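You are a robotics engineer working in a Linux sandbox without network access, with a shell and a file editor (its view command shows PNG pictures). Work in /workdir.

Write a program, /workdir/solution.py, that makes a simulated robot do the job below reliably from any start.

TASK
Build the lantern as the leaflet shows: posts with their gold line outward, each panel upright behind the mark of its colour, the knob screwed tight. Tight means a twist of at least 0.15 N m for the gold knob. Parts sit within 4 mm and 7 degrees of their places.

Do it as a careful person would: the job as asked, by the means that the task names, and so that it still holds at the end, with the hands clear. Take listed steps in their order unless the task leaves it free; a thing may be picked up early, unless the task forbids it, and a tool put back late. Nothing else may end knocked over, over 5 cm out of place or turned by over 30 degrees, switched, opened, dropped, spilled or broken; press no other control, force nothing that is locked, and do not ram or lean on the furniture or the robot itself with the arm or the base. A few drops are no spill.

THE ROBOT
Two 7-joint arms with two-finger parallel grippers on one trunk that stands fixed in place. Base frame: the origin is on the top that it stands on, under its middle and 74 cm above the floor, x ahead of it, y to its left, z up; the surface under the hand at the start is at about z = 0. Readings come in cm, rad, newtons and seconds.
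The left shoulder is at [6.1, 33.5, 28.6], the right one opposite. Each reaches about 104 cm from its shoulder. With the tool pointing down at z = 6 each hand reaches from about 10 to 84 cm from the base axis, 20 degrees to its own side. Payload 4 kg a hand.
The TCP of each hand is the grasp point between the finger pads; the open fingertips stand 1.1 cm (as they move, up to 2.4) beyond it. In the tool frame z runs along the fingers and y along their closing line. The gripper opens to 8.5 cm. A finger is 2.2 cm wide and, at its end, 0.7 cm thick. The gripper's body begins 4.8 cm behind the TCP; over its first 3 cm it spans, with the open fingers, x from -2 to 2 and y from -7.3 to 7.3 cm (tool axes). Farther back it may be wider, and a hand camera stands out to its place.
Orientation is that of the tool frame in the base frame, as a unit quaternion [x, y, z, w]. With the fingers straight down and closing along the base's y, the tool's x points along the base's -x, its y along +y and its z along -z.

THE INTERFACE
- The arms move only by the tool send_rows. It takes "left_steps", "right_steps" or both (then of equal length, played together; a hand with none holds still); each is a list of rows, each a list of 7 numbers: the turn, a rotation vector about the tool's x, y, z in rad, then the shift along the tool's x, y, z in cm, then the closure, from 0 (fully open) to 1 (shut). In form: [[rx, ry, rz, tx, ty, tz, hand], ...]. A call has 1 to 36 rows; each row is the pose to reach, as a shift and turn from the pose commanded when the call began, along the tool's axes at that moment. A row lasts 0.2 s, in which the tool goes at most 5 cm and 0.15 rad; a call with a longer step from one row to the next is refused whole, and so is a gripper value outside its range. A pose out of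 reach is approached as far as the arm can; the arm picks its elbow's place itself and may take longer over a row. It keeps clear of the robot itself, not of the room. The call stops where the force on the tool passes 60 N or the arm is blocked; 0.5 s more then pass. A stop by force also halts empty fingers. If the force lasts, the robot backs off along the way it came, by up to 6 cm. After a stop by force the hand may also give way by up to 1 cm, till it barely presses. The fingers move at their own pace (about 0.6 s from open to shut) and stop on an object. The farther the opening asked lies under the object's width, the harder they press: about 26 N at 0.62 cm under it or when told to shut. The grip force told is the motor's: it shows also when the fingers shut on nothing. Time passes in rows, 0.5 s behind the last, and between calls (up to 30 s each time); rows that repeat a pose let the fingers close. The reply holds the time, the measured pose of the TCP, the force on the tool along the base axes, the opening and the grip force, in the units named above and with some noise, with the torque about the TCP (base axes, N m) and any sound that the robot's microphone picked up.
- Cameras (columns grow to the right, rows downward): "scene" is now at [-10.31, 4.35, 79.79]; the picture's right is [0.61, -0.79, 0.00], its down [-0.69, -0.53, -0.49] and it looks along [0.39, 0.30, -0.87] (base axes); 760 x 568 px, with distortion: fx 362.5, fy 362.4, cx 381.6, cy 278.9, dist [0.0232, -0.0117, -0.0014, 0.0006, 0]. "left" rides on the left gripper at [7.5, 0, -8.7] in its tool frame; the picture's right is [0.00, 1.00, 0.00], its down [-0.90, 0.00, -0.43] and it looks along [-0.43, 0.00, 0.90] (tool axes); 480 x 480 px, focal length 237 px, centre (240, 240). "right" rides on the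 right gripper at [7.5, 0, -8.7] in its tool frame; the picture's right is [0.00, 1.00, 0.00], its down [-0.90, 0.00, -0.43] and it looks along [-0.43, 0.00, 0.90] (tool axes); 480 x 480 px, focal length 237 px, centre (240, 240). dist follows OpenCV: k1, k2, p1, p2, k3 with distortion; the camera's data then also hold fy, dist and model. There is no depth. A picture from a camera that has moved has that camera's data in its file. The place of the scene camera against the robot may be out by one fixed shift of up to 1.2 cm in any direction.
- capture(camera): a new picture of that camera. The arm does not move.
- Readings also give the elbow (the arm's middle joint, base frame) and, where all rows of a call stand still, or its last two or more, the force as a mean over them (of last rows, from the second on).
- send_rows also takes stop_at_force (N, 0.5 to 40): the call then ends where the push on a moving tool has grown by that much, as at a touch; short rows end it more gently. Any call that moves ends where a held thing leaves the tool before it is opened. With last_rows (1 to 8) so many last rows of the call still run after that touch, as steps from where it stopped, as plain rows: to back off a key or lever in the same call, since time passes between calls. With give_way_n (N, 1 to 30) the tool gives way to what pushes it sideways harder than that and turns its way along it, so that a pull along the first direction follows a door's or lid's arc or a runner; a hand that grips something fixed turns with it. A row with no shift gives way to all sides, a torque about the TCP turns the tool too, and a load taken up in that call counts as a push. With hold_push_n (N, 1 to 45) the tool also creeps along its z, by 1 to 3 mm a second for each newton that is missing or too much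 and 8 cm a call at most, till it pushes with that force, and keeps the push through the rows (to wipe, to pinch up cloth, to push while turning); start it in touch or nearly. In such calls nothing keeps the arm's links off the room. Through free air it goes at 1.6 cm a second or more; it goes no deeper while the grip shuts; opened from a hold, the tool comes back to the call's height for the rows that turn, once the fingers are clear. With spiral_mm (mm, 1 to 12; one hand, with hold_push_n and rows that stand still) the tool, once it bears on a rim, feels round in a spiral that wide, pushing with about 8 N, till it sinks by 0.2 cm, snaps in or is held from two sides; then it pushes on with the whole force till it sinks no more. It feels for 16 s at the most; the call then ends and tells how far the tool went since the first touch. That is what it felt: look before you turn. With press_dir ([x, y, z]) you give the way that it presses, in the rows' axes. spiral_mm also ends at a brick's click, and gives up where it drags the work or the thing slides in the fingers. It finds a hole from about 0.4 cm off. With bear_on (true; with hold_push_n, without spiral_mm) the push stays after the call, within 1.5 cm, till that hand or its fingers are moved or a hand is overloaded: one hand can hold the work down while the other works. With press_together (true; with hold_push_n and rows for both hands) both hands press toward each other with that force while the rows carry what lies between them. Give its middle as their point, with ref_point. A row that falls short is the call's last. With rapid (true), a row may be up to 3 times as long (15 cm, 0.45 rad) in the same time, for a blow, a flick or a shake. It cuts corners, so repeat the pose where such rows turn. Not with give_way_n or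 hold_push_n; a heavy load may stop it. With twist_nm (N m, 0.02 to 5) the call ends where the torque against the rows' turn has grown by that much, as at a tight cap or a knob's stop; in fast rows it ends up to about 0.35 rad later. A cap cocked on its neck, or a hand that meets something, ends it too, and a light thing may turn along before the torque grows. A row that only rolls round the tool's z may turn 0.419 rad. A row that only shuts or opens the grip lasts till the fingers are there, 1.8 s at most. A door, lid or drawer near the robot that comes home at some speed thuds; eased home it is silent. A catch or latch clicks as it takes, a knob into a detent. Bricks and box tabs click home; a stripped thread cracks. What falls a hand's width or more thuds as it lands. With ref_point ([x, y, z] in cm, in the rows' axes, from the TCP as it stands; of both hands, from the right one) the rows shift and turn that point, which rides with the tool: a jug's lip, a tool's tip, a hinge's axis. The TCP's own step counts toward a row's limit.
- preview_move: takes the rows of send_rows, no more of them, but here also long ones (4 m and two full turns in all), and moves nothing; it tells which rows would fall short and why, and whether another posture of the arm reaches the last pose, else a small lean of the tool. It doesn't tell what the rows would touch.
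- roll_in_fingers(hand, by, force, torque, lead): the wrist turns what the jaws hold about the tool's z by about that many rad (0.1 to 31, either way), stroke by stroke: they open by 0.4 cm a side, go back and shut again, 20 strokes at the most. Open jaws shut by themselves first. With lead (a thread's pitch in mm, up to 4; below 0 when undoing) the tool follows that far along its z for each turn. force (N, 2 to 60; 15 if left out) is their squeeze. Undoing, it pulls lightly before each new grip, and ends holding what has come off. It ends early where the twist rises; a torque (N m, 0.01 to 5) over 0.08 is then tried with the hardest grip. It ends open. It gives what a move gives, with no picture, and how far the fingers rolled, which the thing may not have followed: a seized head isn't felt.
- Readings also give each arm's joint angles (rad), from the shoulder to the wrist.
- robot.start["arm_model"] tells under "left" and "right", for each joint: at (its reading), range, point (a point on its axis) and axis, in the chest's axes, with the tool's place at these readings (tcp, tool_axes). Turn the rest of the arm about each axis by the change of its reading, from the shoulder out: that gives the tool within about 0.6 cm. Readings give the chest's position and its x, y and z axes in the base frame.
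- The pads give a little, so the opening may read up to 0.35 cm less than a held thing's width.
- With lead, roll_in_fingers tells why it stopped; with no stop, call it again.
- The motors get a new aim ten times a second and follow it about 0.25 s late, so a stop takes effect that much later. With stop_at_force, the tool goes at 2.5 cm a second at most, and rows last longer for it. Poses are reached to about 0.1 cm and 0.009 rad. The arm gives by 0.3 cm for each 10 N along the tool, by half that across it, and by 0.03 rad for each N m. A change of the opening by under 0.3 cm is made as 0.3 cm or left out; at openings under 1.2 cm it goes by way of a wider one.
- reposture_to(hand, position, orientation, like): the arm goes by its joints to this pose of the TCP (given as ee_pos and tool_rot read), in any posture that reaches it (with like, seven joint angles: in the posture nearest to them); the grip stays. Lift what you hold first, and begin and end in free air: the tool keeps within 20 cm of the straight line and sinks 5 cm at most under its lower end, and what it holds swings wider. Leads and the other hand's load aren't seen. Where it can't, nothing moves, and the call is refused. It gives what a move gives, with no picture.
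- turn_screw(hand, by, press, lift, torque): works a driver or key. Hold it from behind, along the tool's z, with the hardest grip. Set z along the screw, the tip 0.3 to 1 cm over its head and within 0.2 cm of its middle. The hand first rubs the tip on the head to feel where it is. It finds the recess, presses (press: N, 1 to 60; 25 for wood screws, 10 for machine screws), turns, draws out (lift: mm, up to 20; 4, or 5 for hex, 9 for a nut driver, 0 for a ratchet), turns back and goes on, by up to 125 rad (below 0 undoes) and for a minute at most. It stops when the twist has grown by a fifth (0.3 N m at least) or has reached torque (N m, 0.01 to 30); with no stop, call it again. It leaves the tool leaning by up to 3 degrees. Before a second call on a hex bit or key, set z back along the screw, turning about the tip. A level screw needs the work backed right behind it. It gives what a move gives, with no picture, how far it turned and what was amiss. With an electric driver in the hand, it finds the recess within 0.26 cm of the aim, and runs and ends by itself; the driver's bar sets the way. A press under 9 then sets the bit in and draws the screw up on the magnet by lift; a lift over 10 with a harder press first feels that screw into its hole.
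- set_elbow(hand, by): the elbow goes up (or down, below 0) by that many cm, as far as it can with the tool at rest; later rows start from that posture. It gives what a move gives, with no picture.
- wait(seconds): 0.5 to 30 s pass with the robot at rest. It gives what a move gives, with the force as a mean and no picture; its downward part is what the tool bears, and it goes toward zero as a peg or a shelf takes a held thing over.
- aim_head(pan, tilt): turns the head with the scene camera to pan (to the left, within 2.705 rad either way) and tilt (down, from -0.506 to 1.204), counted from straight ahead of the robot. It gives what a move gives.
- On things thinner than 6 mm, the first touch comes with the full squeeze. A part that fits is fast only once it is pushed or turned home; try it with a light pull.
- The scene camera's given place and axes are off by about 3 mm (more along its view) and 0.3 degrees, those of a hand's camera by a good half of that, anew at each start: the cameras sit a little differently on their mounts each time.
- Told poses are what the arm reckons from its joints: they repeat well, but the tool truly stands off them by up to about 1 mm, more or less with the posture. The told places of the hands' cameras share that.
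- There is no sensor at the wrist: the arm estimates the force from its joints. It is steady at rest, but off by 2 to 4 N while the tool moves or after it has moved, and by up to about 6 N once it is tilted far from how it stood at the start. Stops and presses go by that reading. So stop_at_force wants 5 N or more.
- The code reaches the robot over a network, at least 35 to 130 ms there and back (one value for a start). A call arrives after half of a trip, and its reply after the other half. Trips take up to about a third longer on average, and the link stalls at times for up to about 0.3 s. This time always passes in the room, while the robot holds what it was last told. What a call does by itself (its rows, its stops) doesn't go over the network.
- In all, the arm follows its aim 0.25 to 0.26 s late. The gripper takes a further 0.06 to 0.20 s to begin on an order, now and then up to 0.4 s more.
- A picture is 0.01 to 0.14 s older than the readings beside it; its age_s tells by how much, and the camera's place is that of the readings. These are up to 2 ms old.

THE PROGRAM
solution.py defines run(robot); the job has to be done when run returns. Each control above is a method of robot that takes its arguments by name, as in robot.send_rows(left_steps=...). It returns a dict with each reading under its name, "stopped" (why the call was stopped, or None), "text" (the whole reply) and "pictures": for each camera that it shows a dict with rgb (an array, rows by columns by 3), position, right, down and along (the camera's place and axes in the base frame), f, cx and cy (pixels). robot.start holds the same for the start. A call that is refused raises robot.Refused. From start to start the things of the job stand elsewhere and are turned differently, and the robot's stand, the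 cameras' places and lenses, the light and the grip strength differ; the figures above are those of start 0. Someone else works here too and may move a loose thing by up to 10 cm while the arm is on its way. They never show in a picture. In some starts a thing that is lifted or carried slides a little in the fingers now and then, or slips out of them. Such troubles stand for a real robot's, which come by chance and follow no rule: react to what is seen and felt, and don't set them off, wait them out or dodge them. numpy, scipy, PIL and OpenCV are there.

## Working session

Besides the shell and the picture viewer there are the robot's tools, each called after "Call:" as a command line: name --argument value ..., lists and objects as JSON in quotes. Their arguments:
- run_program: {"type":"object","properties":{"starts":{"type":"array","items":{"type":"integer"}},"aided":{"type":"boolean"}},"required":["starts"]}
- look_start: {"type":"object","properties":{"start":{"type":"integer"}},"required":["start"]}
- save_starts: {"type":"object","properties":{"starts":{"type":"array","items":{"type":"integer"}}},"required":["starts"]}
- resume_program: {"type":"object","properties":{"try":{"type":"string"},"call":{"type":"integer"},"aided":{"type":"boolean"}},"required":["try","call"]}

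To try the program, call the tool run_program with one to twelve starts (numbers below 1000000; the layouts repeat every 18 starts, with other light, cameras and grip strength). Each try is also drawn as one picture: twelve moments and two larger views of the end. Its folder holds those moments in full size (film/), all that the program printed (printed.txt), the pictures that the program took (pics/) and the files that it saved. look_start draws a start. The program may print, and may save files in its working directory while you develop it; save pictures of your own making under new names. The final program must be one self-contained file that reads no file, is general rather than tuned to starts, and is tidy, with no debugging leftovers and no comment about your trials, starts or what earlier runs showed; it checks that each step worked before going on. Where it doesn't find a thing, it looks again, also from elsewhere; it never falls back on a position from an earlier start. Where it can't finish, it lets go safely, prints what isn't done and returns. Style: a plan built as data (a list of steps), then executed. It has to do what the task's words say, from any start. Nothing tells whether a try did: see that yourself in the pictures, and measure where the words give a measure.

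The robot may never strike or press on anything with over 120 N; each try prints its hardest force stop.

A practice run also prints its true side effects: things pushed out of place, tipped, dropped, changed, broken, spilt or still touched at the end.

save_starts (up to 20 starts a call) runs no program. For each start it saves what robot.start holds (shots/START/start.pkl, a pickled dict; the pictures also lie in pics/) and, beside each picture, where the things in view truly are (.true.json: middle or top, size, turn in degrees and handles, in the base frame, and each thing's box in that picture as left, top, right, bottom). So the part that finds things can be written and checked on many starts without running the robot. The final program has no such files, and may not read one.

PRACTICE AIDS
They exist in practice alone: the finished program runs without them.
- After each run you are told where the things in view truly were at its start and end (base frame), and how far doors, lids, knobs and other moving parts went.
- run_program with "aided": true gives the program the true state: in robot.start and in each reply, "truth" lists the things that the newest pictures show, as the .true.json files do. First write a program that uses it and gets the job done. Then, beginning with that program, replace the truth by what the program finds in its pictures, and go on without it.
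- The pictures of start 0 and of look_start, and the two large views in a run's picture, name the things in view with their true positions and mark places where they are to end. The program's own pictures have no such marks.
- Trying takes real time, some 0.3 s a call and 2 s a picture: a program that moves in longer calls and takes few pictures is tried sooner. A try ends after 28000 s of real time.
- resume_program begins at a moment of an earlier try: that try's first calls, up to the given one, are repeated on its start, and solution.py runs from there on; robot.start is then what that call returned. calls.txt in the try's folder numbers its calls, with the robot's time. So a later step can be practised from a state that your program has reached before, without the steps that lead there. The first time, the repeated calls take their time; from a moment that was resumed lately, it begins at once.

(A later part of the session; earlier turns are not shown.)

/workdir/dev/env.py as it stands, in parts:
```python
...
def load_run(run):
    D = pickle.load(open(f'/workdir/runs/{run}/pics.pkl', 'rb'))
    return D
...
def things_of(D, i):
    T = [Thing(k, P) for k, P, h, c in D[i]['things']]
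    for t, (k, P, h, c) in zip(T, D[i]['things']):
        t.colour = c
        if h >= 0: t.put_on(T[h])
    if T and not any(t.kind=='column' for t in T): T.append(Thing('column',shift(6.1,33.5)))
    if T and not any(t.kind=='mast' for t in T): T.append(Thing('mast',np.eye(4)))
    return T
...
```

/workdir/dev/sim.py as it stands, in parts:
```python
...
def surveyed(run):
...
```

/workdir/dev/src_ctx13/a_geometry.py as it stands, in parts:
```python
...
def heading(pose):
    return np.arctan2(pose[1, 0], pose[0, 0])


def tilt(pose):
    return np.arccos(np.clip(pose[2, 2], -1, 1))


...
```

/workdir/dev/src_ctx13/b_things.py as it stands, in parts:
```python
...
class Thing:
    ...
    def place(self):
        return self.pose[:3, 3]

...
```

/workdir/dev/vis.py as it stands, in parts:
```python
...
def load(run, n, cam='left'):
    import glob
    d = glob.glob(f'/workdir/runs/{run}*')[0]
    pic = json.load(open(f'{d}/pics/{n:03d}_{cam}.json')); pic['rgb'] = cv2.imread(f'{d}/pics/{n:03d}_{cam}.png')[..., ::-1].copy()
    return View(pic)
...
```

```bash
cd /workdir; md5sum solution.py; ls runs | tail -8; cat dev/env.py; cat src/z_dev.py
```

```text
a56925f3d879e49cd977d067159bc62a  solution.py
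048_start173
048_start174
049_start175
049_start176
049_start177
049_start178
049_start179
049_start180
import pickle, glob, json, time, sys
for f in ['a_geometry','b_things','c_arm','d_vision','e_plan','f_room','g_build']: exec(compile(open(f'/workdir/src/{f}.py').read(), f, 'exec'))
np.set_printoptions(precision=3, suppress=True, linewidth=170)
def tool_of(r, side='left'):
    T = shift(*r[side+'_ee_pos']); T[:3,:3] = Rotation.from_quat(r[side+'_tool_rot']).as_matrix(); return T
def survey(run):
    V = pickle.load(open(glob.glob(f'/workdir/runs/{run}/views.pkl')[0],'rb')); mount = np.zeros(6)
    truth = {}
    for p, r, t in V:
        for x in t or []: truth[(x['name'], tuple(x['centre']))] = x
    return [Picture(p, tool_of(r), r['left_gripper_width'], mount) for p, r, t in V], list(truth.values())
def true_thing(t):
    kind = t['name'].split()[-1]
    P = shift(t['centre'][0], t['centre'][1], t['foot_top_z'][0]) @ spin(Z, t['yaw']*DEG)
    if kind == 'post': P = P @ shift(0.16)
    if kind == 'knob' and t['tilt'] > 45: P = P @ shift(0, 1.65, 1.33) @ spin(X, np.pi/2)
    th = Thing(kind, P); th.colour = t['name'].split()[0]; return th
def overlay(pic, things, around=None, sc=2, crop=None):
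    im = cv2.resize(np.clip(pic.rgb,0,255).astype(np.uint8), None, fx=sc, fy=sc, interpolation=cv2.INTER_CUBIC)
    if things:
        pt, n, px, f = find_edges(pic, things, around or things, 1.5)
        for a, b, ok in zip(pic.pixels(pt), px, f):
            cv2.circle(im, tuple(((a+.5)*sc).astype(int)), 1, (0,255,0) if ok and norm(a-b)<.8 else (255,0,255), -1)
    if crop is not None:
        c, h = ((pic.pixels(crop[0])+.5)*sc).astype(int), int(crop[1]*sc)
        im = np.pad(im, ((h,h),(h,h),(0,0))); c = np.clip(c, 0, 480*sc); im = im[c[1]:c[1]+2*h, c[0]:c[0]+2*h]
    return im
def save(name, ims, cols):
    h = max(i.shape[0] for i in ims); w = max(i.shape[1] for i in ims); rows = (len(ims) + cols - 1) // cols
    M = np.zeros((rows * h, cols * w, 3), np.uint8)
    for k, i in enumerate(ims): M[k // cols * h:k // cols * h + i.shape[0], k % cols * w:k % cols * w + i.shape[1]] = i
    cv2.imwrite('/workdir/dev/'+name, M[..., ::-1])
def load_run(run):
    D = pickle.load(open(f'/workdir/runs/{run}/pics.pkl', 'rb'))
    return D
def pic_of(D, i, mount=None):
    d = D[i]; data = dict(d['data']); data['rgb'] = cv2.imdecode(data['rgb'], 1)
    p = Picture(data, d['tool'], d['width'], d['mount'].copy() if mount is None else mount); p.truth = d['truth']; p.index = i
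    return p
def things_of(D, i):
    T = [Thing(k, P) for k, P, h, c in D[i]['things']]
    for t, (k, P, h, c) in zip(T, D[i]['things']):
        t.colour = c
        if h >= 0: t.put_on(T[h])
    if T and not any(t.kind=='column' for t in T): T.append(Thing('column',shift(6.1,33.5)))
    if T and not any(t.kind=='mast' for t in T): T.append(Thing('mast',np.eye(4)))
    return T
class Fake:
    def __init__(s, n): s.start = pickle.load(open(f'/workdir/shots/{n}/start.pkl', 'rb'))
def fake_job(n):
    job = Builder(Fake(n)); idle = job.idle
    pose = shift(z=36 - idle.aim[2, 3]) @ idle.aim; out = pose[:2, 3] - idle.chain.base
    pose = shift(*(out * (20 / norm(out) - 1))) @ pose
    q = idle.angles
    for t in np.linspace(0, 1, 10): q = idle.chain.exact(shift(*(pose[:3,3]-idle.aim[:3,3])*t) @ idle.aim, q)
    idle.reply = dict(idle.reply); idle.reply['right_joint angles'] = q; idle.reply['right_ee_pos'] = pose[:3, 3]
    return job
def topview(things, marks=(), sc=5):
    im = np.full((120*sc, 120*sc, 3), 255, np.uint8); px = lambda p: (np.c_[105 - p[:,1], 105 - p[:,0]] * sc).astype(np.int32)
    col = dict(any=(90,90,90), red=(220,30,30), brown=(100,60,40), tan=(220,180,120), white=(200,200,200), gold=(230,190,0))
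    for r in (25, 62, 84): cv2.circle(im, tuple(px(np.array([[6,33]]))[0]), r*sc, (180,180,255))
    cv2.circle(im, tuple(px(np.array([[6,33]]))[0]), 5*sc, (0,0,255))
    for t in things:
        for pc in t.shape.solid.pieces: cv2.fillConvexPoly(im, cv2.convexHull(px(moved(t.pose, pc.corners))), col[pc.colour])
    for k, m in enumerate(marks): cv2.putText(im, str(k), tuple(px(np.array([m]))[0]), 0, 0.5, (0,120,0), 2)
    return im

# ======== dev logging
import pickle, traceback, time
np.set_printoptions(precision=3, suppress=True, linewidth=200)
_log = open('log.txt', 'w'); _pics = []; _truth = {}; _J = []
def log(*a): print(*a, file=_log, flush=True)
def _f(v, n=2): return '[' + ' '.join(('%.' + str(n) + 'f') % x for x in v) + ']'
_call = Arm.call; _n = [0]; _verbose = [False]
def call(self, control, aim, **kw):
    t0 = time.time()
    try:
        return _call(self, control, aim, **kw)
    finally:
        r = self.reply; _n[0] += 1
        extra = [l for l in r['text'].split('\n') if not l.startswith(('left', 'right', 'chest', 'head', 'time'))]
        extra = ['TOUCH' if 'changed by as much' in e else e for e in extra]
        if _verbose[0] or extra:
            log('   #%d' % _n[0], control[:4], 't%.0f' % r['time_s'], _f(self.pose[:3, 3]), 'e', _f((self.pose - aim)[:3, 3]) if aim is not None else '', 'F', _f(self.reading('wrist_force'), 0), 'w', self.width, *extra)
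Arm.call = call
Job = Builder
_picture = Job.picture
def picture(self, *a, **k):
    cap = self.robot.capture; got = {}
    class R:
        def capture(s, **kw):
            got.update(cap(**kw)); return got
    real, self.robot = self.robot, R()
    try: p = _picture(self, *a, **k)
    finally: self.robot = real
    _n[0] += 1
    d = dict(got['pictures']['left']); d['rgb'] = cv2.imencode('.png', d['rgb'])[1]
    p.index = len(_pics); p.truth = got.get('truth') or []
    _pics.append(dict(data=d, tool=self.arm.pose, width=self.arm.opening, truth=p.truth, mount=self.mount.copy(), call=_n[0],
        things=[(t.kind, t.pose, self.things.index(t.holder) if t.holder else -1, t.colour) for t in self.things], load=self.load and self.things.index(self.load.part)))
    return p
Job.picture = picture
def _err(thing, pictures):
    c = [t for p in pictures[-1:] for t in p.truth if t['name'].endswith(thing.kind)]
    if not c: return ''
    mid = moved(thing.pose, thing.shape.solid.middle)
    t = min(c, key=lambda t: norm(mid - t['centre']))
    rep = np.degrees(thing.shape.repeat) or 1e-9
    return 'T %s yaw %.1f tilt %s/%.0f' % (_f(t['centre'] - mid), (t['yaw'] - np.degrees(heading(thing.pose)) + rep / 2) % rep - rep / 2, t['tilt'], np.degrees(tilt(thing.pose)))
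_fit = fit; _quiet = [False]
def fit(thing, pictures, *a, **kw):
    before = thing.pose
    share = _fit(thing, pictures, *a, **kw); _last[:] = [pictures]
    d = unscrew(inv(before) @ thing.pose)
    if not _quiet[0]: log('  fit', thing.kind, [p.index for p in pictures][-2:], 's%.2f' % share, 'd', _f(d[:3]), _f(d[3:] * 1000, 0), 'z %.2f' % thing.place[2], _err(thing, pictures))
    return share
_best = best_fit; _last = []
def best_fit(thing, starts, merit, **kw):
    before = thing.pose; M = []; _quiet[0] = True
    try: r = _best(thing, starts, lambda: M.append(merit()) or M[-1], **kw)
    finally: _quiet[0] = False
    d = unscrew(inv(before) @ thing.pose)
    log('  best', thing.kind, [p.index for p in _last[0]][-2:], _f(sorted(M)[::-1][:3]), 'd', _f(d[:3]), _f(d[3:] * 1000, 0), 'z %.2f' % thing.place[2], _err(thing, _last[0]))
    return r
_fallen = search_fallen
def search_fallen(*a):
    r = _fallen(*a); log('  fallen', a[0].kind, *['%.2f %s %.0f' % (x[0], _f(x[1][:3, 3], 1), np.degrees(tilt(x[1]))) for x in r[:1]]); return r
_agreement = agreement
def agreement(*a):
    r = _agreement(*a)
    if r < 0.3: log('  agree', a[0][0].kind, '%.2f' % r)
    return r
_search = search
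def search(*a):
    r = _search(*a); log('  search', a[0].kind, *['%.2f %s' % (x[0], _f(x[1][:3, 3], 1)) for x in r[:1]]); return r
_choose = choose_moves
def choose_moves(*a, **kw):
    t0 = time.process_time(); r = _choose(*a, **kw)
    if r: log(' moves', a[0][0].kind, ['%.1f@%d' % (m.cost, round(np.degrees(np.arcsin(-m.grasp[2, 0])))) for m in r], 'q', *[_f(q) for m in r[:1] for q in (m.pick_angles, m.place_angles)], '%.1fs' % (time.process_time() - t0))
    return r
_pinch = Job.pinch
def pinch(self, move):
    W = []; g = self.arm.grip; self.arm.grip = lambda w: (g(w), W.append(self.arm.width))
    try: _pinch(self, move)
    finally: del self.arm.grip; log('  pinch', move.part.kind, 't%.0f' % self.arm.reply['time_s'], 'w', *W[:1], 'lean %.0f' % np.degrees(np.arcsin(-move.grasp[2, 0])), 'roll %.0f' % np.degrees(np.arcsin(move.grasp[2, 1])))
Job.pinch = pinch
def _wrap(name, verbose=False):
    f = getattr(Job, name)
    def g(self, *a, **kw):
        log(name.upper(), '#%d' % _n[0], *[x if isinstance(x, str) else x.kind for x in a if isinstance(x, (str, Thing, Fitting))]); _J[:] = [self]
        old, _verbose[0] = _verbose[0], verbose
        try: return f(self, *a, **kw)
        except Trouble as e:
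            log('  TROUBLE', name, e); raise
        finally: _verbose[0] = old
    setattr(Job, name, g)
for _name in DEV_WRAP: _wrap(_name.rstrip('!'), _name.endswith('!'))
PLAN = [s._replace(action=getattr(Job, s.action.__name__)) for s in PLAN]
_run = run
def run(robot):
    t0 = time.time()
    try: _run(robot)
    except Exception:
        log(traceback.format_exc()); print(traceback.format_exc()[-400:])
    log('END mount', _J and _J[0].mount, 'cpu %.0f wall %.0f rss %.0f' % (time.process_time(), time.time() - t0, __import__('resource').getrusage(0).ru_maxrss / 1e3))
    pickle.dump(_pics, open('pics.pkl', 'wb'))
```

View /workdir/runs/049_start180/film.png

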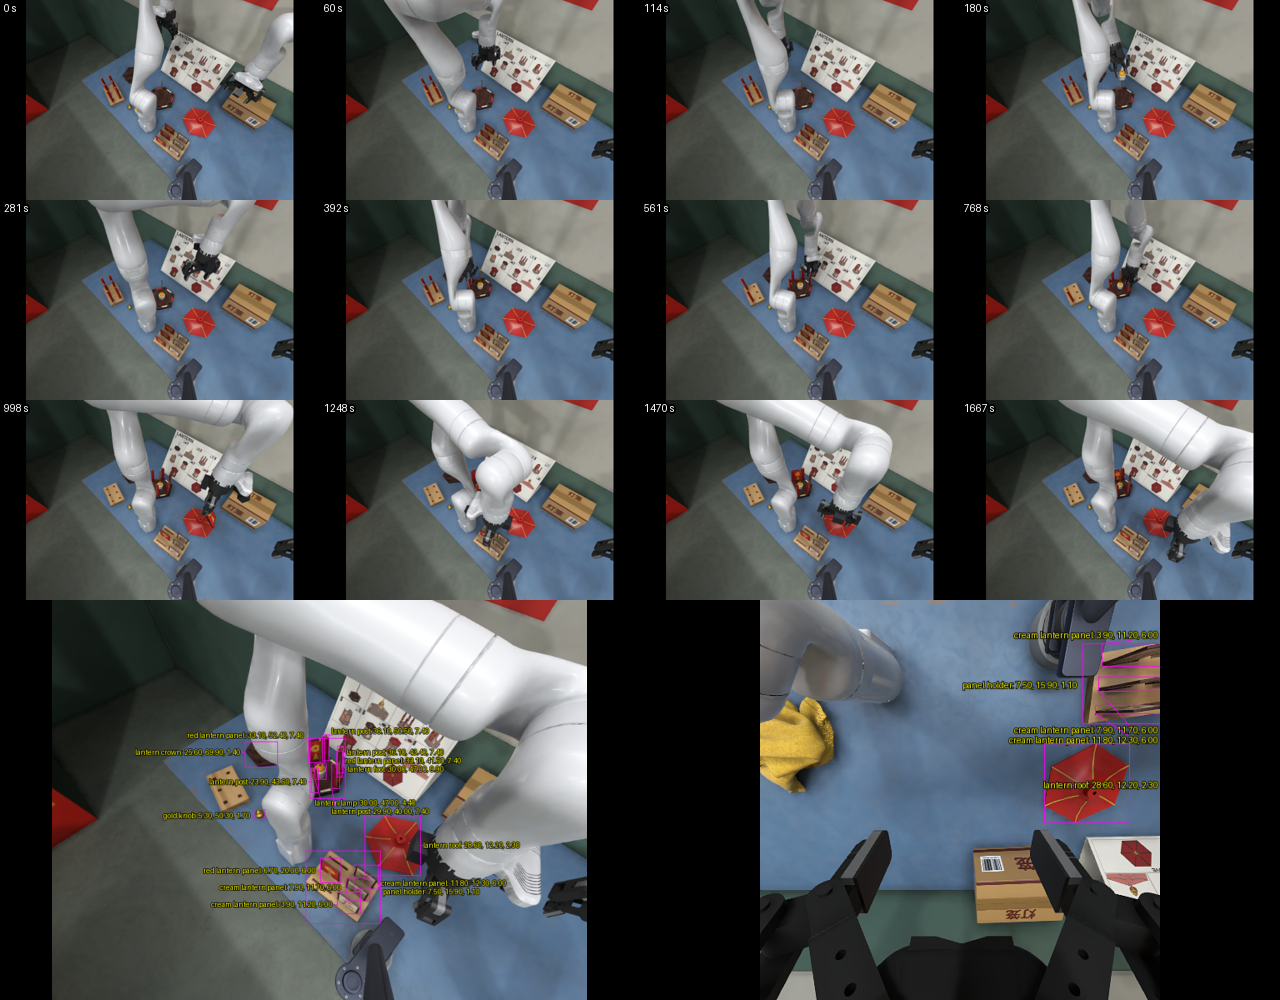

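```bash
cd /workdir; cat dev/sim6.py; ls runs | grep -E "start(0|18|36|54|72|90|108|126|144|162|180)$"; ls shots | tr '\n' ' '
```

```text
import sys; a=sys.argv; sys.argv=a[:1]
exec(open('/workdir/dev/sim.py').read())
for kind in a[1].split(','):
    ims=[]
    for run,T,i in pickle.load(open(f'/workdir/dev/bad_{kind}.pkl','rb')):
        job=surveyed(run); out,st=dry(job); job.things=[Thing(k,P) for k,P,h,c in T]
        for t,(k,P,h,c) in zip(job.things,T):
            t.colour=c
            if h>=0: t.put_on(job.things[h])
        part=job.things[i]; t0=time.time(); m=job.plan_push(part); dt=time.time()-t0; ok=None; s='NONE'
        was=part.middle; im=topview(job.things,sc=10); c=(np.array([105-was[1],105-was[0]])*10).astype(int)
        if m:
            tool=part.pose@m.grasp; part.move_to(m.goal); sp=job.space(part)
            ok=next((i for i,h in enumerate(REGRIPS[kind]+FLAT_GRIPS[kind]) if any(sp.access(part.pose@g.pose,h,h.rise)[1] is not None for g in grasps(h))),None)
            s='by %.0f lean %.0f z %.1f grip %s'%(norm(part.middle-was),np.degrees(np.arccos(-tool[2,2])),moved(tool,hand(0).corners)[:,2].min(),ok)
            cv2.arrowedLine(im,tuple(c),tuple((np.array([105-part.middle[1],105-part.middle[0]])*10).astype(int)),(0,160,0),2)
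        print(kind,run[-3:],'%.0fs'%dt,s,flush=True); ims.append(np.pad(im,((120,120),(120,120),(0,0)))[c[1]:c[1]+240,c[0]:c[0]+240])
    save(f'p_{kind}.png',ims,8)
003_start0
004_start0
009_start0
010_start0
020_start0
022_start18
025_start36
026_start36
027_start36
028_start54
031_start90
038_start0
046_start162
049_start180
0 1 10 11 12 13 14 15 16 17 18 19 2 20 21 22 24 26 27 28 29 3 30 33 36 37 38 39 4 40 42 44 45 5 6 7 8 9 
```

```bash
cd /workdir; grep -E "^(ASSEMBLE|SET_ASIDE|RECOVER|PUSH| moves panel|  pinch panel|  TROUBLE)" runs/046_start162/log.txt | sed -n 1,70p | cut -c1-220; sed -n '/^def hand/,/^def [a-gi-z]/p' src/a_geometry.py
```

```text
ASSEMBLE #46 lamp
SET_ASIDE #98 foot
ASSEMBLE #132 post
ASSEMBLE #160 post
ASSEMBLE #189 post
ASSEMBLE #222 post
ASSEMBLE #260 post
ASSEMBLE #293 post
ASSEMBLE #324 panel
 moves panel ['8.1@32'] q [2.19 0.45 -0.40 2.42 0.50 0.94 -0.02] [0.17 0.40 0.00 2.07 0.48 1.10 0.57] 0.3s
  pinch panel t733 w 6.16 lean 32 roll 0
ASSEMBLE #362 panel
SET_ASIDE #362 panel
 moves panel ['10.6@40'] q [2.23 0.54 -0.40 2.38 0.51 1.02 -0.08] [-0.78 0.73 0.00 1.51 -0.17 1.58 -0.20] 0.1s
 moves panel ['10.6@40'] q [2.23 0.54 -0.40 2.38 0.51 1.02 -0.08] [-0.78 0.73 0.00 1.51 -0.17 1.58 -0.20] 0.1s
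 moves panel ['3.9@55'] q [0.29 0.69 0.00 2.32 -0.40 1.04 -0.06] [2.31 0.78 -0.40 2.24 0.51 1.23 -0.20] 0.2s
  pinch panel t804 w 6.16 lean 55 roll 0
 moves panel ['8.2@32'] q [2.16 0.43 -0.40 2.44 0.50 0.92 -0.00] [-0.38 0.42 0.00 2.03 0.22 1.23 0.26] 0.1s
  pinch panel t853 w 6.16 lean 32 roll 0
ASSEMBLE #419 panel
SET_ASIDE #419 panel
 moves panel ['10.6@40'] q [0.36 0.50 0.00 2.42 -0.41 0.90 -0.14] [-0.78 0.73 0.00 1.51 -0.17 1.58 -0.20] 0.1s
 moves panel ['10.6@40'] q [0.36 0.50 0.00 2.42 -0.41 0.90 -0.14] [-0.78 0.73 0.00 1.51 -0.17 1.58 -0.20] 0.1s
 moves panel ['10.6@40'] q [2.23 0.54 -0.40 2.38 0.51 1.02 -0.08] [-0.78 0.73 0.00 1.51 -0.17 1.58 -0.20] 0.1s
 moves panel ['10.6@40'] q [2.23 0.54 -0.40 2.38 0.51 1.02 -0.08] [-0.78 0.73 0.00 1.51 -0.17 1.58 -0.20] 0.1s
 moves panel ['7.8@45'] q [2.22 0.63 -0.40 2.41 0.57 1.06 -0.17] [2.26 0.62 -0.40 2.33 0.51 1.09 -0.12] 0.4s
  pinch panel t938 w 6.16 lean 45 roll 0
 moves panel ['8.2@32'] q [2.22 0.51 -0.40 2.38 0.49 0.99 -0.05] [-0.76 0.63 0.00 1.62 -0.15 1.44 -0.22] 0.2s
  pinch panel t973 w 6.16 lean 32 roll 0
ASSEMBLE #477 panel
 moves panel ['7.2@25', '7.9@32'] q [0.82 0.32 0.00 2.40 -0.50 0.72 -0.53] [-1.14 0.33 0.00 2.10 -0.41 1.02 -0.67] 0.6s
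  pinch panel t1056 w 6.16 lean 25 roll 0
ASSEMBLE #511 panel
 moves panel ['7.9@32'] q [0.83 0.37 0.00 2.43 -0.65 0.76 -0.41] [-0.67 0.42 0.00 2.02 -0.21 1.23 -0.25] 0.3s
  pinch panel t1127 w 6.16 lean 32 roll 0
ASSEMBLE #541 panel
SET_ASIDE #541 panel
 moves panel ['6.8@25'] q [0.77 0.35 0.00 2.38 -0.51 0.75 -0.48] [-0.31 0.54 0.00 1.72 0.14 1.30 0.26] 0.4s
 moves panel ['6.8@25'] q [0.77 0.35 0.00 2.38 -0.51 0.75 -0.48] [-0.31 0.54 0.00 1.72 0.14 1.30 0.26] 0.3s
 moves panel ['9.9@32'] q [0.79 0.40 0.00 2.41 -0.64 0.79 -0.37] [-0.28 0.63 0.00 1.62 0.16 1.43 0.23] 0.2s
 moves panel ['9.9@32'] q [0.79 0.40 0.00 2.41 -0.64 0.79 -0.37] [-0.28 0.63 0.00 1.62 0.16 1.43 0.23] 0.2s
 moves panel ['3.2@65'] q [0.61 0.85 0.00 2.30 -0.76 1.09 0.01] [0.45 0.89 0.00 2.07 -0.56 1.28 -0.10] 0.3s
  pinch panel t1196 w 6.16 lean 65 roll 0
 moves panel ['6.8@25'] q [0.78 0.35 0.00 2.38 -0.52 0.75 -0.48] [-0.31 0.54 0.00 1.72 0.14 1.30 0.26] 0.3s
  pinch panel t1233 w 6.16 lean 25 roll 0
ASSEMBLE #599 crown
ASSEMBLE #631 roof
SET_ASIDE #668 knob
def hand(width):
    """The gripper, its camera and the wrist in the tool frame."""
    angle, pivot = linkage(width)
    driver, spring = np.array([3.06, -8.35]), np.array([1.32, -7.75])
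    knuckle = driver + 3.17 * np.array([np.cos(angle - 0.12), np.sin(angle - 0.12)])
    coupler = pivot + (1.8, -0.65)
    ring = np.array([(np.cos(a), np.sin(a)) for a in np.arange(8) * np.pi / 4])
    pad = [(width / 2 + y, pivot[1] + z) for y, z in ((0, 0.6), (0, 4.45), (0.7, 4.45), (1.35, 1.4))]
    outlines = [(1.1, pad),
                (1.35, [*(pivot + 0.6 * ring), *(coupler + 0.6 * ring), pad[3]]),
                (1.95, [*(pivot + 0.55 * ring), *(spring + 0.55 * ring)]),
                (1.4, [*(driver + 0.8 * ring), *(knuckle + 0.8 * ring), *(coupler + 0.6 * ring)])]
    fingers = [Piece([(x, side * y, z) for y, z in outline for x in (-half, half)])
               for half, outline in outlines for side in (-1, 1)]
    return Solid(fingers + [box(4.0, 4.6, (-8, -4.8)),
                            lathe(12, [(2.2, -6.5), (3.9, -9.5), (3.9, -14.2)]),
                            box((-5.7, 0), 5.0, (-13, -8)),
                            box((0, 10.0), 4.8, (-12.5, -8)),
                            box((0, 8.5), 10.0, (-19.5, -14.5)),
                            lathe(10, [(5.0, -14.2), (5.0, -32)])])
```

```bash
cd /workdir; cat dev/sim.py; sed -n 1,80p src/a_geometry.py
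```

```text
# kinematic dry run of the plan on surveyed layouts
exec(open('/workdir/dev/env.py').read())
class Refused(Exception): pass
def surveyed(run):
    D=load_run(run); n=int(run.split('start')[1]); job=fake_job(n%18); job.overview=P=[pic_of(D,i,job.mount) for i in range(7)]
    i=next((i for i,d in enumerate(D) if i>16 and any(c for *_,c in d['things'])),None)
    if i is not None:
        job.things=things_of(D,i)
    else:
        job.things=[Thing("column",shift(*job.chain.base))]
        for kind in KINDS:
            thing=Thing(kind,np.eye(4)); content,slots=CONTENTS.get(kind,(None,[]))
            for slot in slots: Thing(content,slot,thing)
            if job.find(thing,P,job.chain.base+(35,10),68): job.things+=thing.group
        for k,p in enumerate(job.all('panel')): p.colour='red' if k<3 else 'cream'
    job.marks=['red','cream']*3
    return job
def dry(job, verbose=False):
    arm=job.arm; arm.reply=dict(arm.reply); st=dict(swings=0,loaded=0,high=0)
    def setq(q,pose):
        arm.reply['left_joint angles']=q; arm.reply['left_ee_pos']=pose[:3,3]; arm.reply['left_tool_rot']=Rotation.from_matrix(pose[:3,:3]).as_quat(); arm.aim=pose
    def rows(poses,**o):
        for p in poses:
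            q=job.chain.exact(p,arm.angles)
            if norm(unscrew(inv(p)@job.chain.forward(q)[0]))>0.3 or (abs(q)>job.chain.high).any(): raise Trouble('sim: short %s'%q)
            setq(q,p)
            if o.get('stop_at_force')==7 and job.load and (p@job.load.pose)[2,3]<job.load.move.goal[2,3]: return True
        return False
    def swing(q,pose=None):
        setq(q,job.chain.forward(q)[0] if pose is None else pose); st['swings']+=1
        if job.load: st['loaded']+=1; st['high']=max(st['high'],moved(arm.pose@job.load.pose,job.load.part.shape.solid.corners)[:,2].min())
    def grip(w): arm.reply['left_gripper_width']=w; arm.held=0
    arm.rows,arm.swing,arm.grip=rows,swing,grip
    job.pinch=lambda move: grip(move.handling.width)
    for n in ('look_at','locate','close_views','check_seated','measure_load'): setattr(job,n,lambda *a,**k:None)
    job.examine=lambda p: True; job.foot_has_moved=lambda: False; job.read_foot=lambda: None
    def look_again():
        while job.lost:
            p=job.lost.pop(); job.things+=p.group; p.put_on(p.haunts[-1][0])
        grip(OPEN); job.travel(shift(*job.chain.base,42)@shift(30)@pointing_down(0,0)@spin(Z,.5))
    job.look_again=look_again
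    class P:
        free=None; maps=np.ones((1,1,1))
        def cells(s,pts,f):
            z=np.zeros(pts.shape[:-1],int); l=job.the('leaflet'); loc=moved(inv(l.pose),pts)
            ok=sum(p.cells(pts,p.free)[2]&(p.maps[p.cells(pts,p.free)[:2]+(0,)]>.5) for p in ov)>0
            for t in start: ok|=norm(pts[...,:2]-t[:2],axis=-1)<t[2]
            return z,z,ok
    ov=job.overview; start=[(*t.place[:2],t.shape.solid.radius+2) for t in job.things if t.kind in('lamp','crown','roof','knob')]; job.overview=[P()]
    job.roll=lambda *a: True; job.turn_home=lambda m: grip(4.6)
    out=[]; _m=job.moves
    def moves(*a):
        r=_m(*a)
        if r: out.append('%s%.0f@%d'%(r[0].part.kind[:2],r[0].cost,round(np.degrees(np.arcsin(-r[0].grasp[2,0])))))
        return r
    job.moves=moves; _s=job.set_aside
    def set_aside(part,*a):
        was=part.place.copy(); n=len(out); r=_s(part,*a); out[n:]=out[n:][-1:]; out.append('[ASIDE %s %s by %.0f tilt %.0f]'%(part.kind,r,norm(part.place-was),np.degrees(tilt(part.pose)))); return r
    job.set_aside=set_aside
    rows([shift(z=k)@arm.aim for k in range(8)])
    return out,st
def play(job,out,first='put the lamp'):
    k=next(i for i,s in enumerate(PLAN) if s.name.startswith(first))
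    for step in PLAN[k:]:
        for attempt in range(3):
            try:
                if attempt: job.recover()
                getattr(job,step.action.__name__)(*step.arguments); job.variety=0; break
            except Trouble as e: out.append('<<%s: %s>>'%(step.name,e))
        else: return
if __name__=='__main__':
  for run in sys.argv[1:]:
    job=surveyed(run); t0=time.time(); out,st=dry(job); play(job,out)
    print(run,'r=%.0f'%norm(job.the('foot').place[:2]-job.chain.base),'%.0fs'%(time.time()-t0),st['swings'],st['loaded'],'%.0f'%st['high'],' '.join(out),flush=True)
"""Builds the six-sided lantern with the left arm and its hand camera.

Lengths are in cm and angles in rad; poses are 4 x 4 matrices in the base frame.
Every thing is a set of convex pieces, which serve to find it in pictures and to
keep the arm clear of it.
"""
from collections import namedtuple
from contextlib import suppress
from copy import copy
from functools import lru_cache, partial
from itertools import combinations, product

import cv2
import numpy as np
from scipy.linalg import eigvalsh
from scipy.optimize import linear_sum_assignment
from scipy.sparse.csgraph import dijkstra
from scipy.spatial import ConvexHull, cKDTree
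from scipy.spatial.transform import Rotation


class Trouble(Exception):
    """A step did not work out as planned."""


class NoWay(Trouble):
    """The arm can't get somewhere; nothing has moved."""


class Slipped(Trouble):
    """The held part has left the fingers."""


# ---------------------------------------------------------------- geometry

X, Y, Z = np.eye(3)
DEG = np.pi / 180
SIXTH = np.pi / 3
inv, norm = np.linalg.inv, np.linalg.norm


def shift(x=0.0, y=0.0, z=0.0):
    pose = np.eye(4)
    pose[:3, 3] = x, y, z
    return pose


def spin(axis, angle=1.0):
    pose = np.eye(4)
    pose[:3, :3] = cv2.Rodrigues(np.asarray(axis, float) * angle)[0]
    return pose


def screw(six):
    """The pose for a shift and a rotation vector."""
    return shift(*six[:3]) @ spin(six[3:])


def unscrew(pose):
    return np.r_[pose[:3, 3], Rotation.from_matrix(pose[:3, :3]).as_rotvec()]


def moved(pose, points):
    return points @ pose[:3, :3].T + pose[:3, 3]


def thinned(points, pitch):
    return points[np.unique(np.round(points / pitch), axis=0, return_index=True)[1]]


def heading(pose):
    return np.arctan2(pose[1, 0], pose[0, 0])


def tilt(pose):
    return np.arccos(np.clip(pose[2, 2], -1, 1))


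def turns(pose, count):
    return [pose @ spin(Z, k * 2 * np.pi / count) for k in range(count)]
```

```bash
cd /workdir; cat > dev/t80.py <<'EOF'
import sys; a=sys.argv; sys.argv=a[:1]+[]; __name__='x'
exec(open('/workdir/dev/sim.py').read())
job0=surveyed('046_start162')
for t in job0.things: print(t.kind,t.colour,t.place.round(2),round(np.degrees(heading(t.pose)),1),round(np.degrees(tilt(t.pose)),1))
print(job0.chain.low,job0.chain.high,job0.chain.base,job0.chain.links)
D=load_run('046_start162'); T=things_of(D,len(D)-1); print([ (t.kind,t.place.round(1)) for t in T if t.kind in('foot',)])
EOF
python dev/t80.py; python - <<'EOF'
import json,glob,re
import numpy as np
calls={}
for l in open('/workdir/runs/049_start180/calls.txt'):
    m=re.match(r'(\d+) ([\d.]+) s (\w+)',l)
    if m: calls[int(m[1])]=(float(m[2]),m[3])
caps=[(n,t) for n,(t,c) in calls.items() if c=='capture']
pics=sorted(glob.glob('/workdir/runs/049_start180/pics/*_left.json'))[1:]
for (n,t),p in zip(caps,pics):
    d=json.load(open(p))
    if 780<t<1160: print(n,p[-13:-10],t,np.round(d['position']),np.round(d['along'],1))
EOF
```

```text
column None [ 5.99 33.    0.  ] 0.0 0.0
mast None [0. 0. 0.] 0.0 0.0
leaflet None [50.2  38.07  0.  ] -179.0 0.0
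roof None [28.53 12.3   0.  ] 0.9 0.0
foot None [24.67 40.23  0.  ] 29.5 0.0
crown None [25.43 69.79  0.  ] -36.6 0.0
post rack None [ 3.74 65.46  0.  ] -14.7 0.0
post None [-0.14 60.8   0.8 ] 165.4 0.0
post None [ 1.3  66.11  0.8 ] 165.1 0.0
post None [ 2.67 71.45  0.8 ] 165.1 0.0
post None [ 4.72 59.52  0.8 ] 164.9 0.0
post None [ 6.12 64.85  0.8 ] 165.5 0.0
post None [ 7.54 70.19  0.8 ] 164.8 0.0
carton None [54.39 -2.44  0.  ] -86.8 0.0
panel rack None [ 7.5  15.91  0.  ] 97.7 0.0
panel cream [12.02 12.29  0.6 ] 97.8 2.1
panel cream [ 8.06 11.74  0.6 ] 97.9 2.2
panel cream [ 4.11 11.2   0.6 ] 97.8 2.2
panel red [10.9  20.64  0.6 ] 97.9 2.2
panel red [ 6.94 20.08  0.6 ] 97.7 2.3
panel red [ 2.98 19.56  0.6 ] 97.7 2.3
lamp None [ 7.28 44.11  0.  ] -0.7 0.0
knob None [ 5.26 50.26  0.  ] 30.2 0.0
[-3.054 -2.199 -3.054  0.035 -3.054 -2.042 -3.054] [3.054 2.199 3.054 2.531 3.054 2.042 3.054] [ 6.007 32.989] [42.08  31.441 30.95 ]
[('foot', array([30., 47.,  0.]))]
402 446 787.7 [ 4. 74. 24.] [-0.2 -0.7 -0.6]
404 448 789.5 [-2. 74. 24.] [-0.2 -0.7 -0.6]
412 457 809.2 [18. 53. 23.] [ 0.4 -0.7 -0.6]
414 459 811.1 [12. 53. 23.] [ 0.4 -0.7 -0.6]
416 461 813.1 [18. 53. 23.] [ 0.4 -0.7 -0.6]
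418 463 815.0 [12. 53. 23.] [ 0.4 -0.7 -0.6]
425 470 828.3 [17. 56. 24.] [ 0.4 -0.7 -0.6]
427 472 830.4 [17. 62. 29.] [ 0.4 -0.7 -0.6]
434 480 857.3 [-13.  17.  20.] [ 0.9  0.1 -0.5]
436 482 859.1 [-7. 17. 20.] [ 0.9  0.1 -0.5]
445 491 879.7 [39. 32. 30.] [-0.4  0.7 -0.5]
447 493 881.5 [39. 32. 35.] [-0.4  0.7 -0.5]
450 496 884.5 [33. 32. 30.] [-0.4  0.7 -0.5]
452 498 886.7 [39. 32. 30.] [-0.4  0.7 -0.5]
454 500 888.5 [33. 32. 30.] [-0.4  0.7 -0.5]
463 510 915.9 [41. 28. 26.] [-0.4  0.7 -0.5]
465 512 918.0 [47. 22. 26.] [-0.4  0.7 -0.5]
470 517 929.0 [28. 23. 15.] [-1.  -0.1 -0.2]
472 519 930.8 [22. 23. 15.] [-1.  -0.1 -0.2]
482 530 954.8 [-9. 18. 22.] [ 1.   0.1 -0.2]
484 532 956.6 [-9. 18. 27.] [ 1.   0.1 -0.2]
493 541 974.1 [-13.  17.  18.] [ 0.9  0.1 -0.4]
495 543 975.9 [-7. 17. 18.] [ 0.9  0.1 -0.4]
506 555 1003.6 [39. 63. 28.] [-0.5 -0.8 -0.4]
508 557 1005.6 [33. 69. 28.] [-0.5 -0.8 -0.4]
510 559 1010.2 [39. 63. 28.] [-0.5 -0.8 -0.4]
512 561 1012.2 [45. 57. 33.] [-0.5 -0.8 -0.4]
521 570 1039.7 [41. 67. 24.] [-0.5 -0.8 -0.4]
523 572 1041.5 [41. 61. 24.] [-0.5 -0.8 -0.4]
529 579 1057.7 [-2. 55. 51.] [ 0.1  0.4 -0.9]
531 581 1060.2 [13. 56. 51.] [ 0.3  0.3 -0.9]
533 583 1063.1 [18. 56. 46.] [ 0.6  0.5 -0.6]
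535 585 1065.4 [28. 47. 46.] [ 0.8  0.1 -0.6]
537 587 1068.2 [27. 44. 51.] [ 0.4 -0.1 -0.9]
539 589 1071.2 [29. 26. 51.] [ 0.2 -0.3 -0.9]
541 591 1074.3 [15. 18. 51.] [-0.1 -0.4 -0.9]
543 593 1087.8 [21. 15. 39.] [-0.4 -0.2 -0.9]
545 595 1101.1 [ 1. 22. 39.] [ 0.2 -0.4 -0.9]
547 597 1105.5 [-7. 10. 39.] [ 0.4 -0.  -0.9]
550 601 1113.1 [13. -4. 39.] [-0.2  0.4 -0.9]
558 609 1129.3 [-2. 55. 51.] [ 0.1  0.4 -0.9]
560 611 1131.5 [13. 56. 51.] [ 0.3  0.3 -0.9]
562 613 1134.3 [18. 56. 46.] [ 0.6  0.5 -0.6]
564 615 1136.6 [28. 47. 46.] [ 0.8  0.1 -0.6]
566 617 1139.4 [27. 44. 51.] [ 0.4 -0.1 -0.9]
568 619 1142.5 [29. 26. 51.] [ 0.3 -0.3 -0.9]
570 621 1145.7 [15. 18. 51.] [-0.1 -0.4 -0.9]
```

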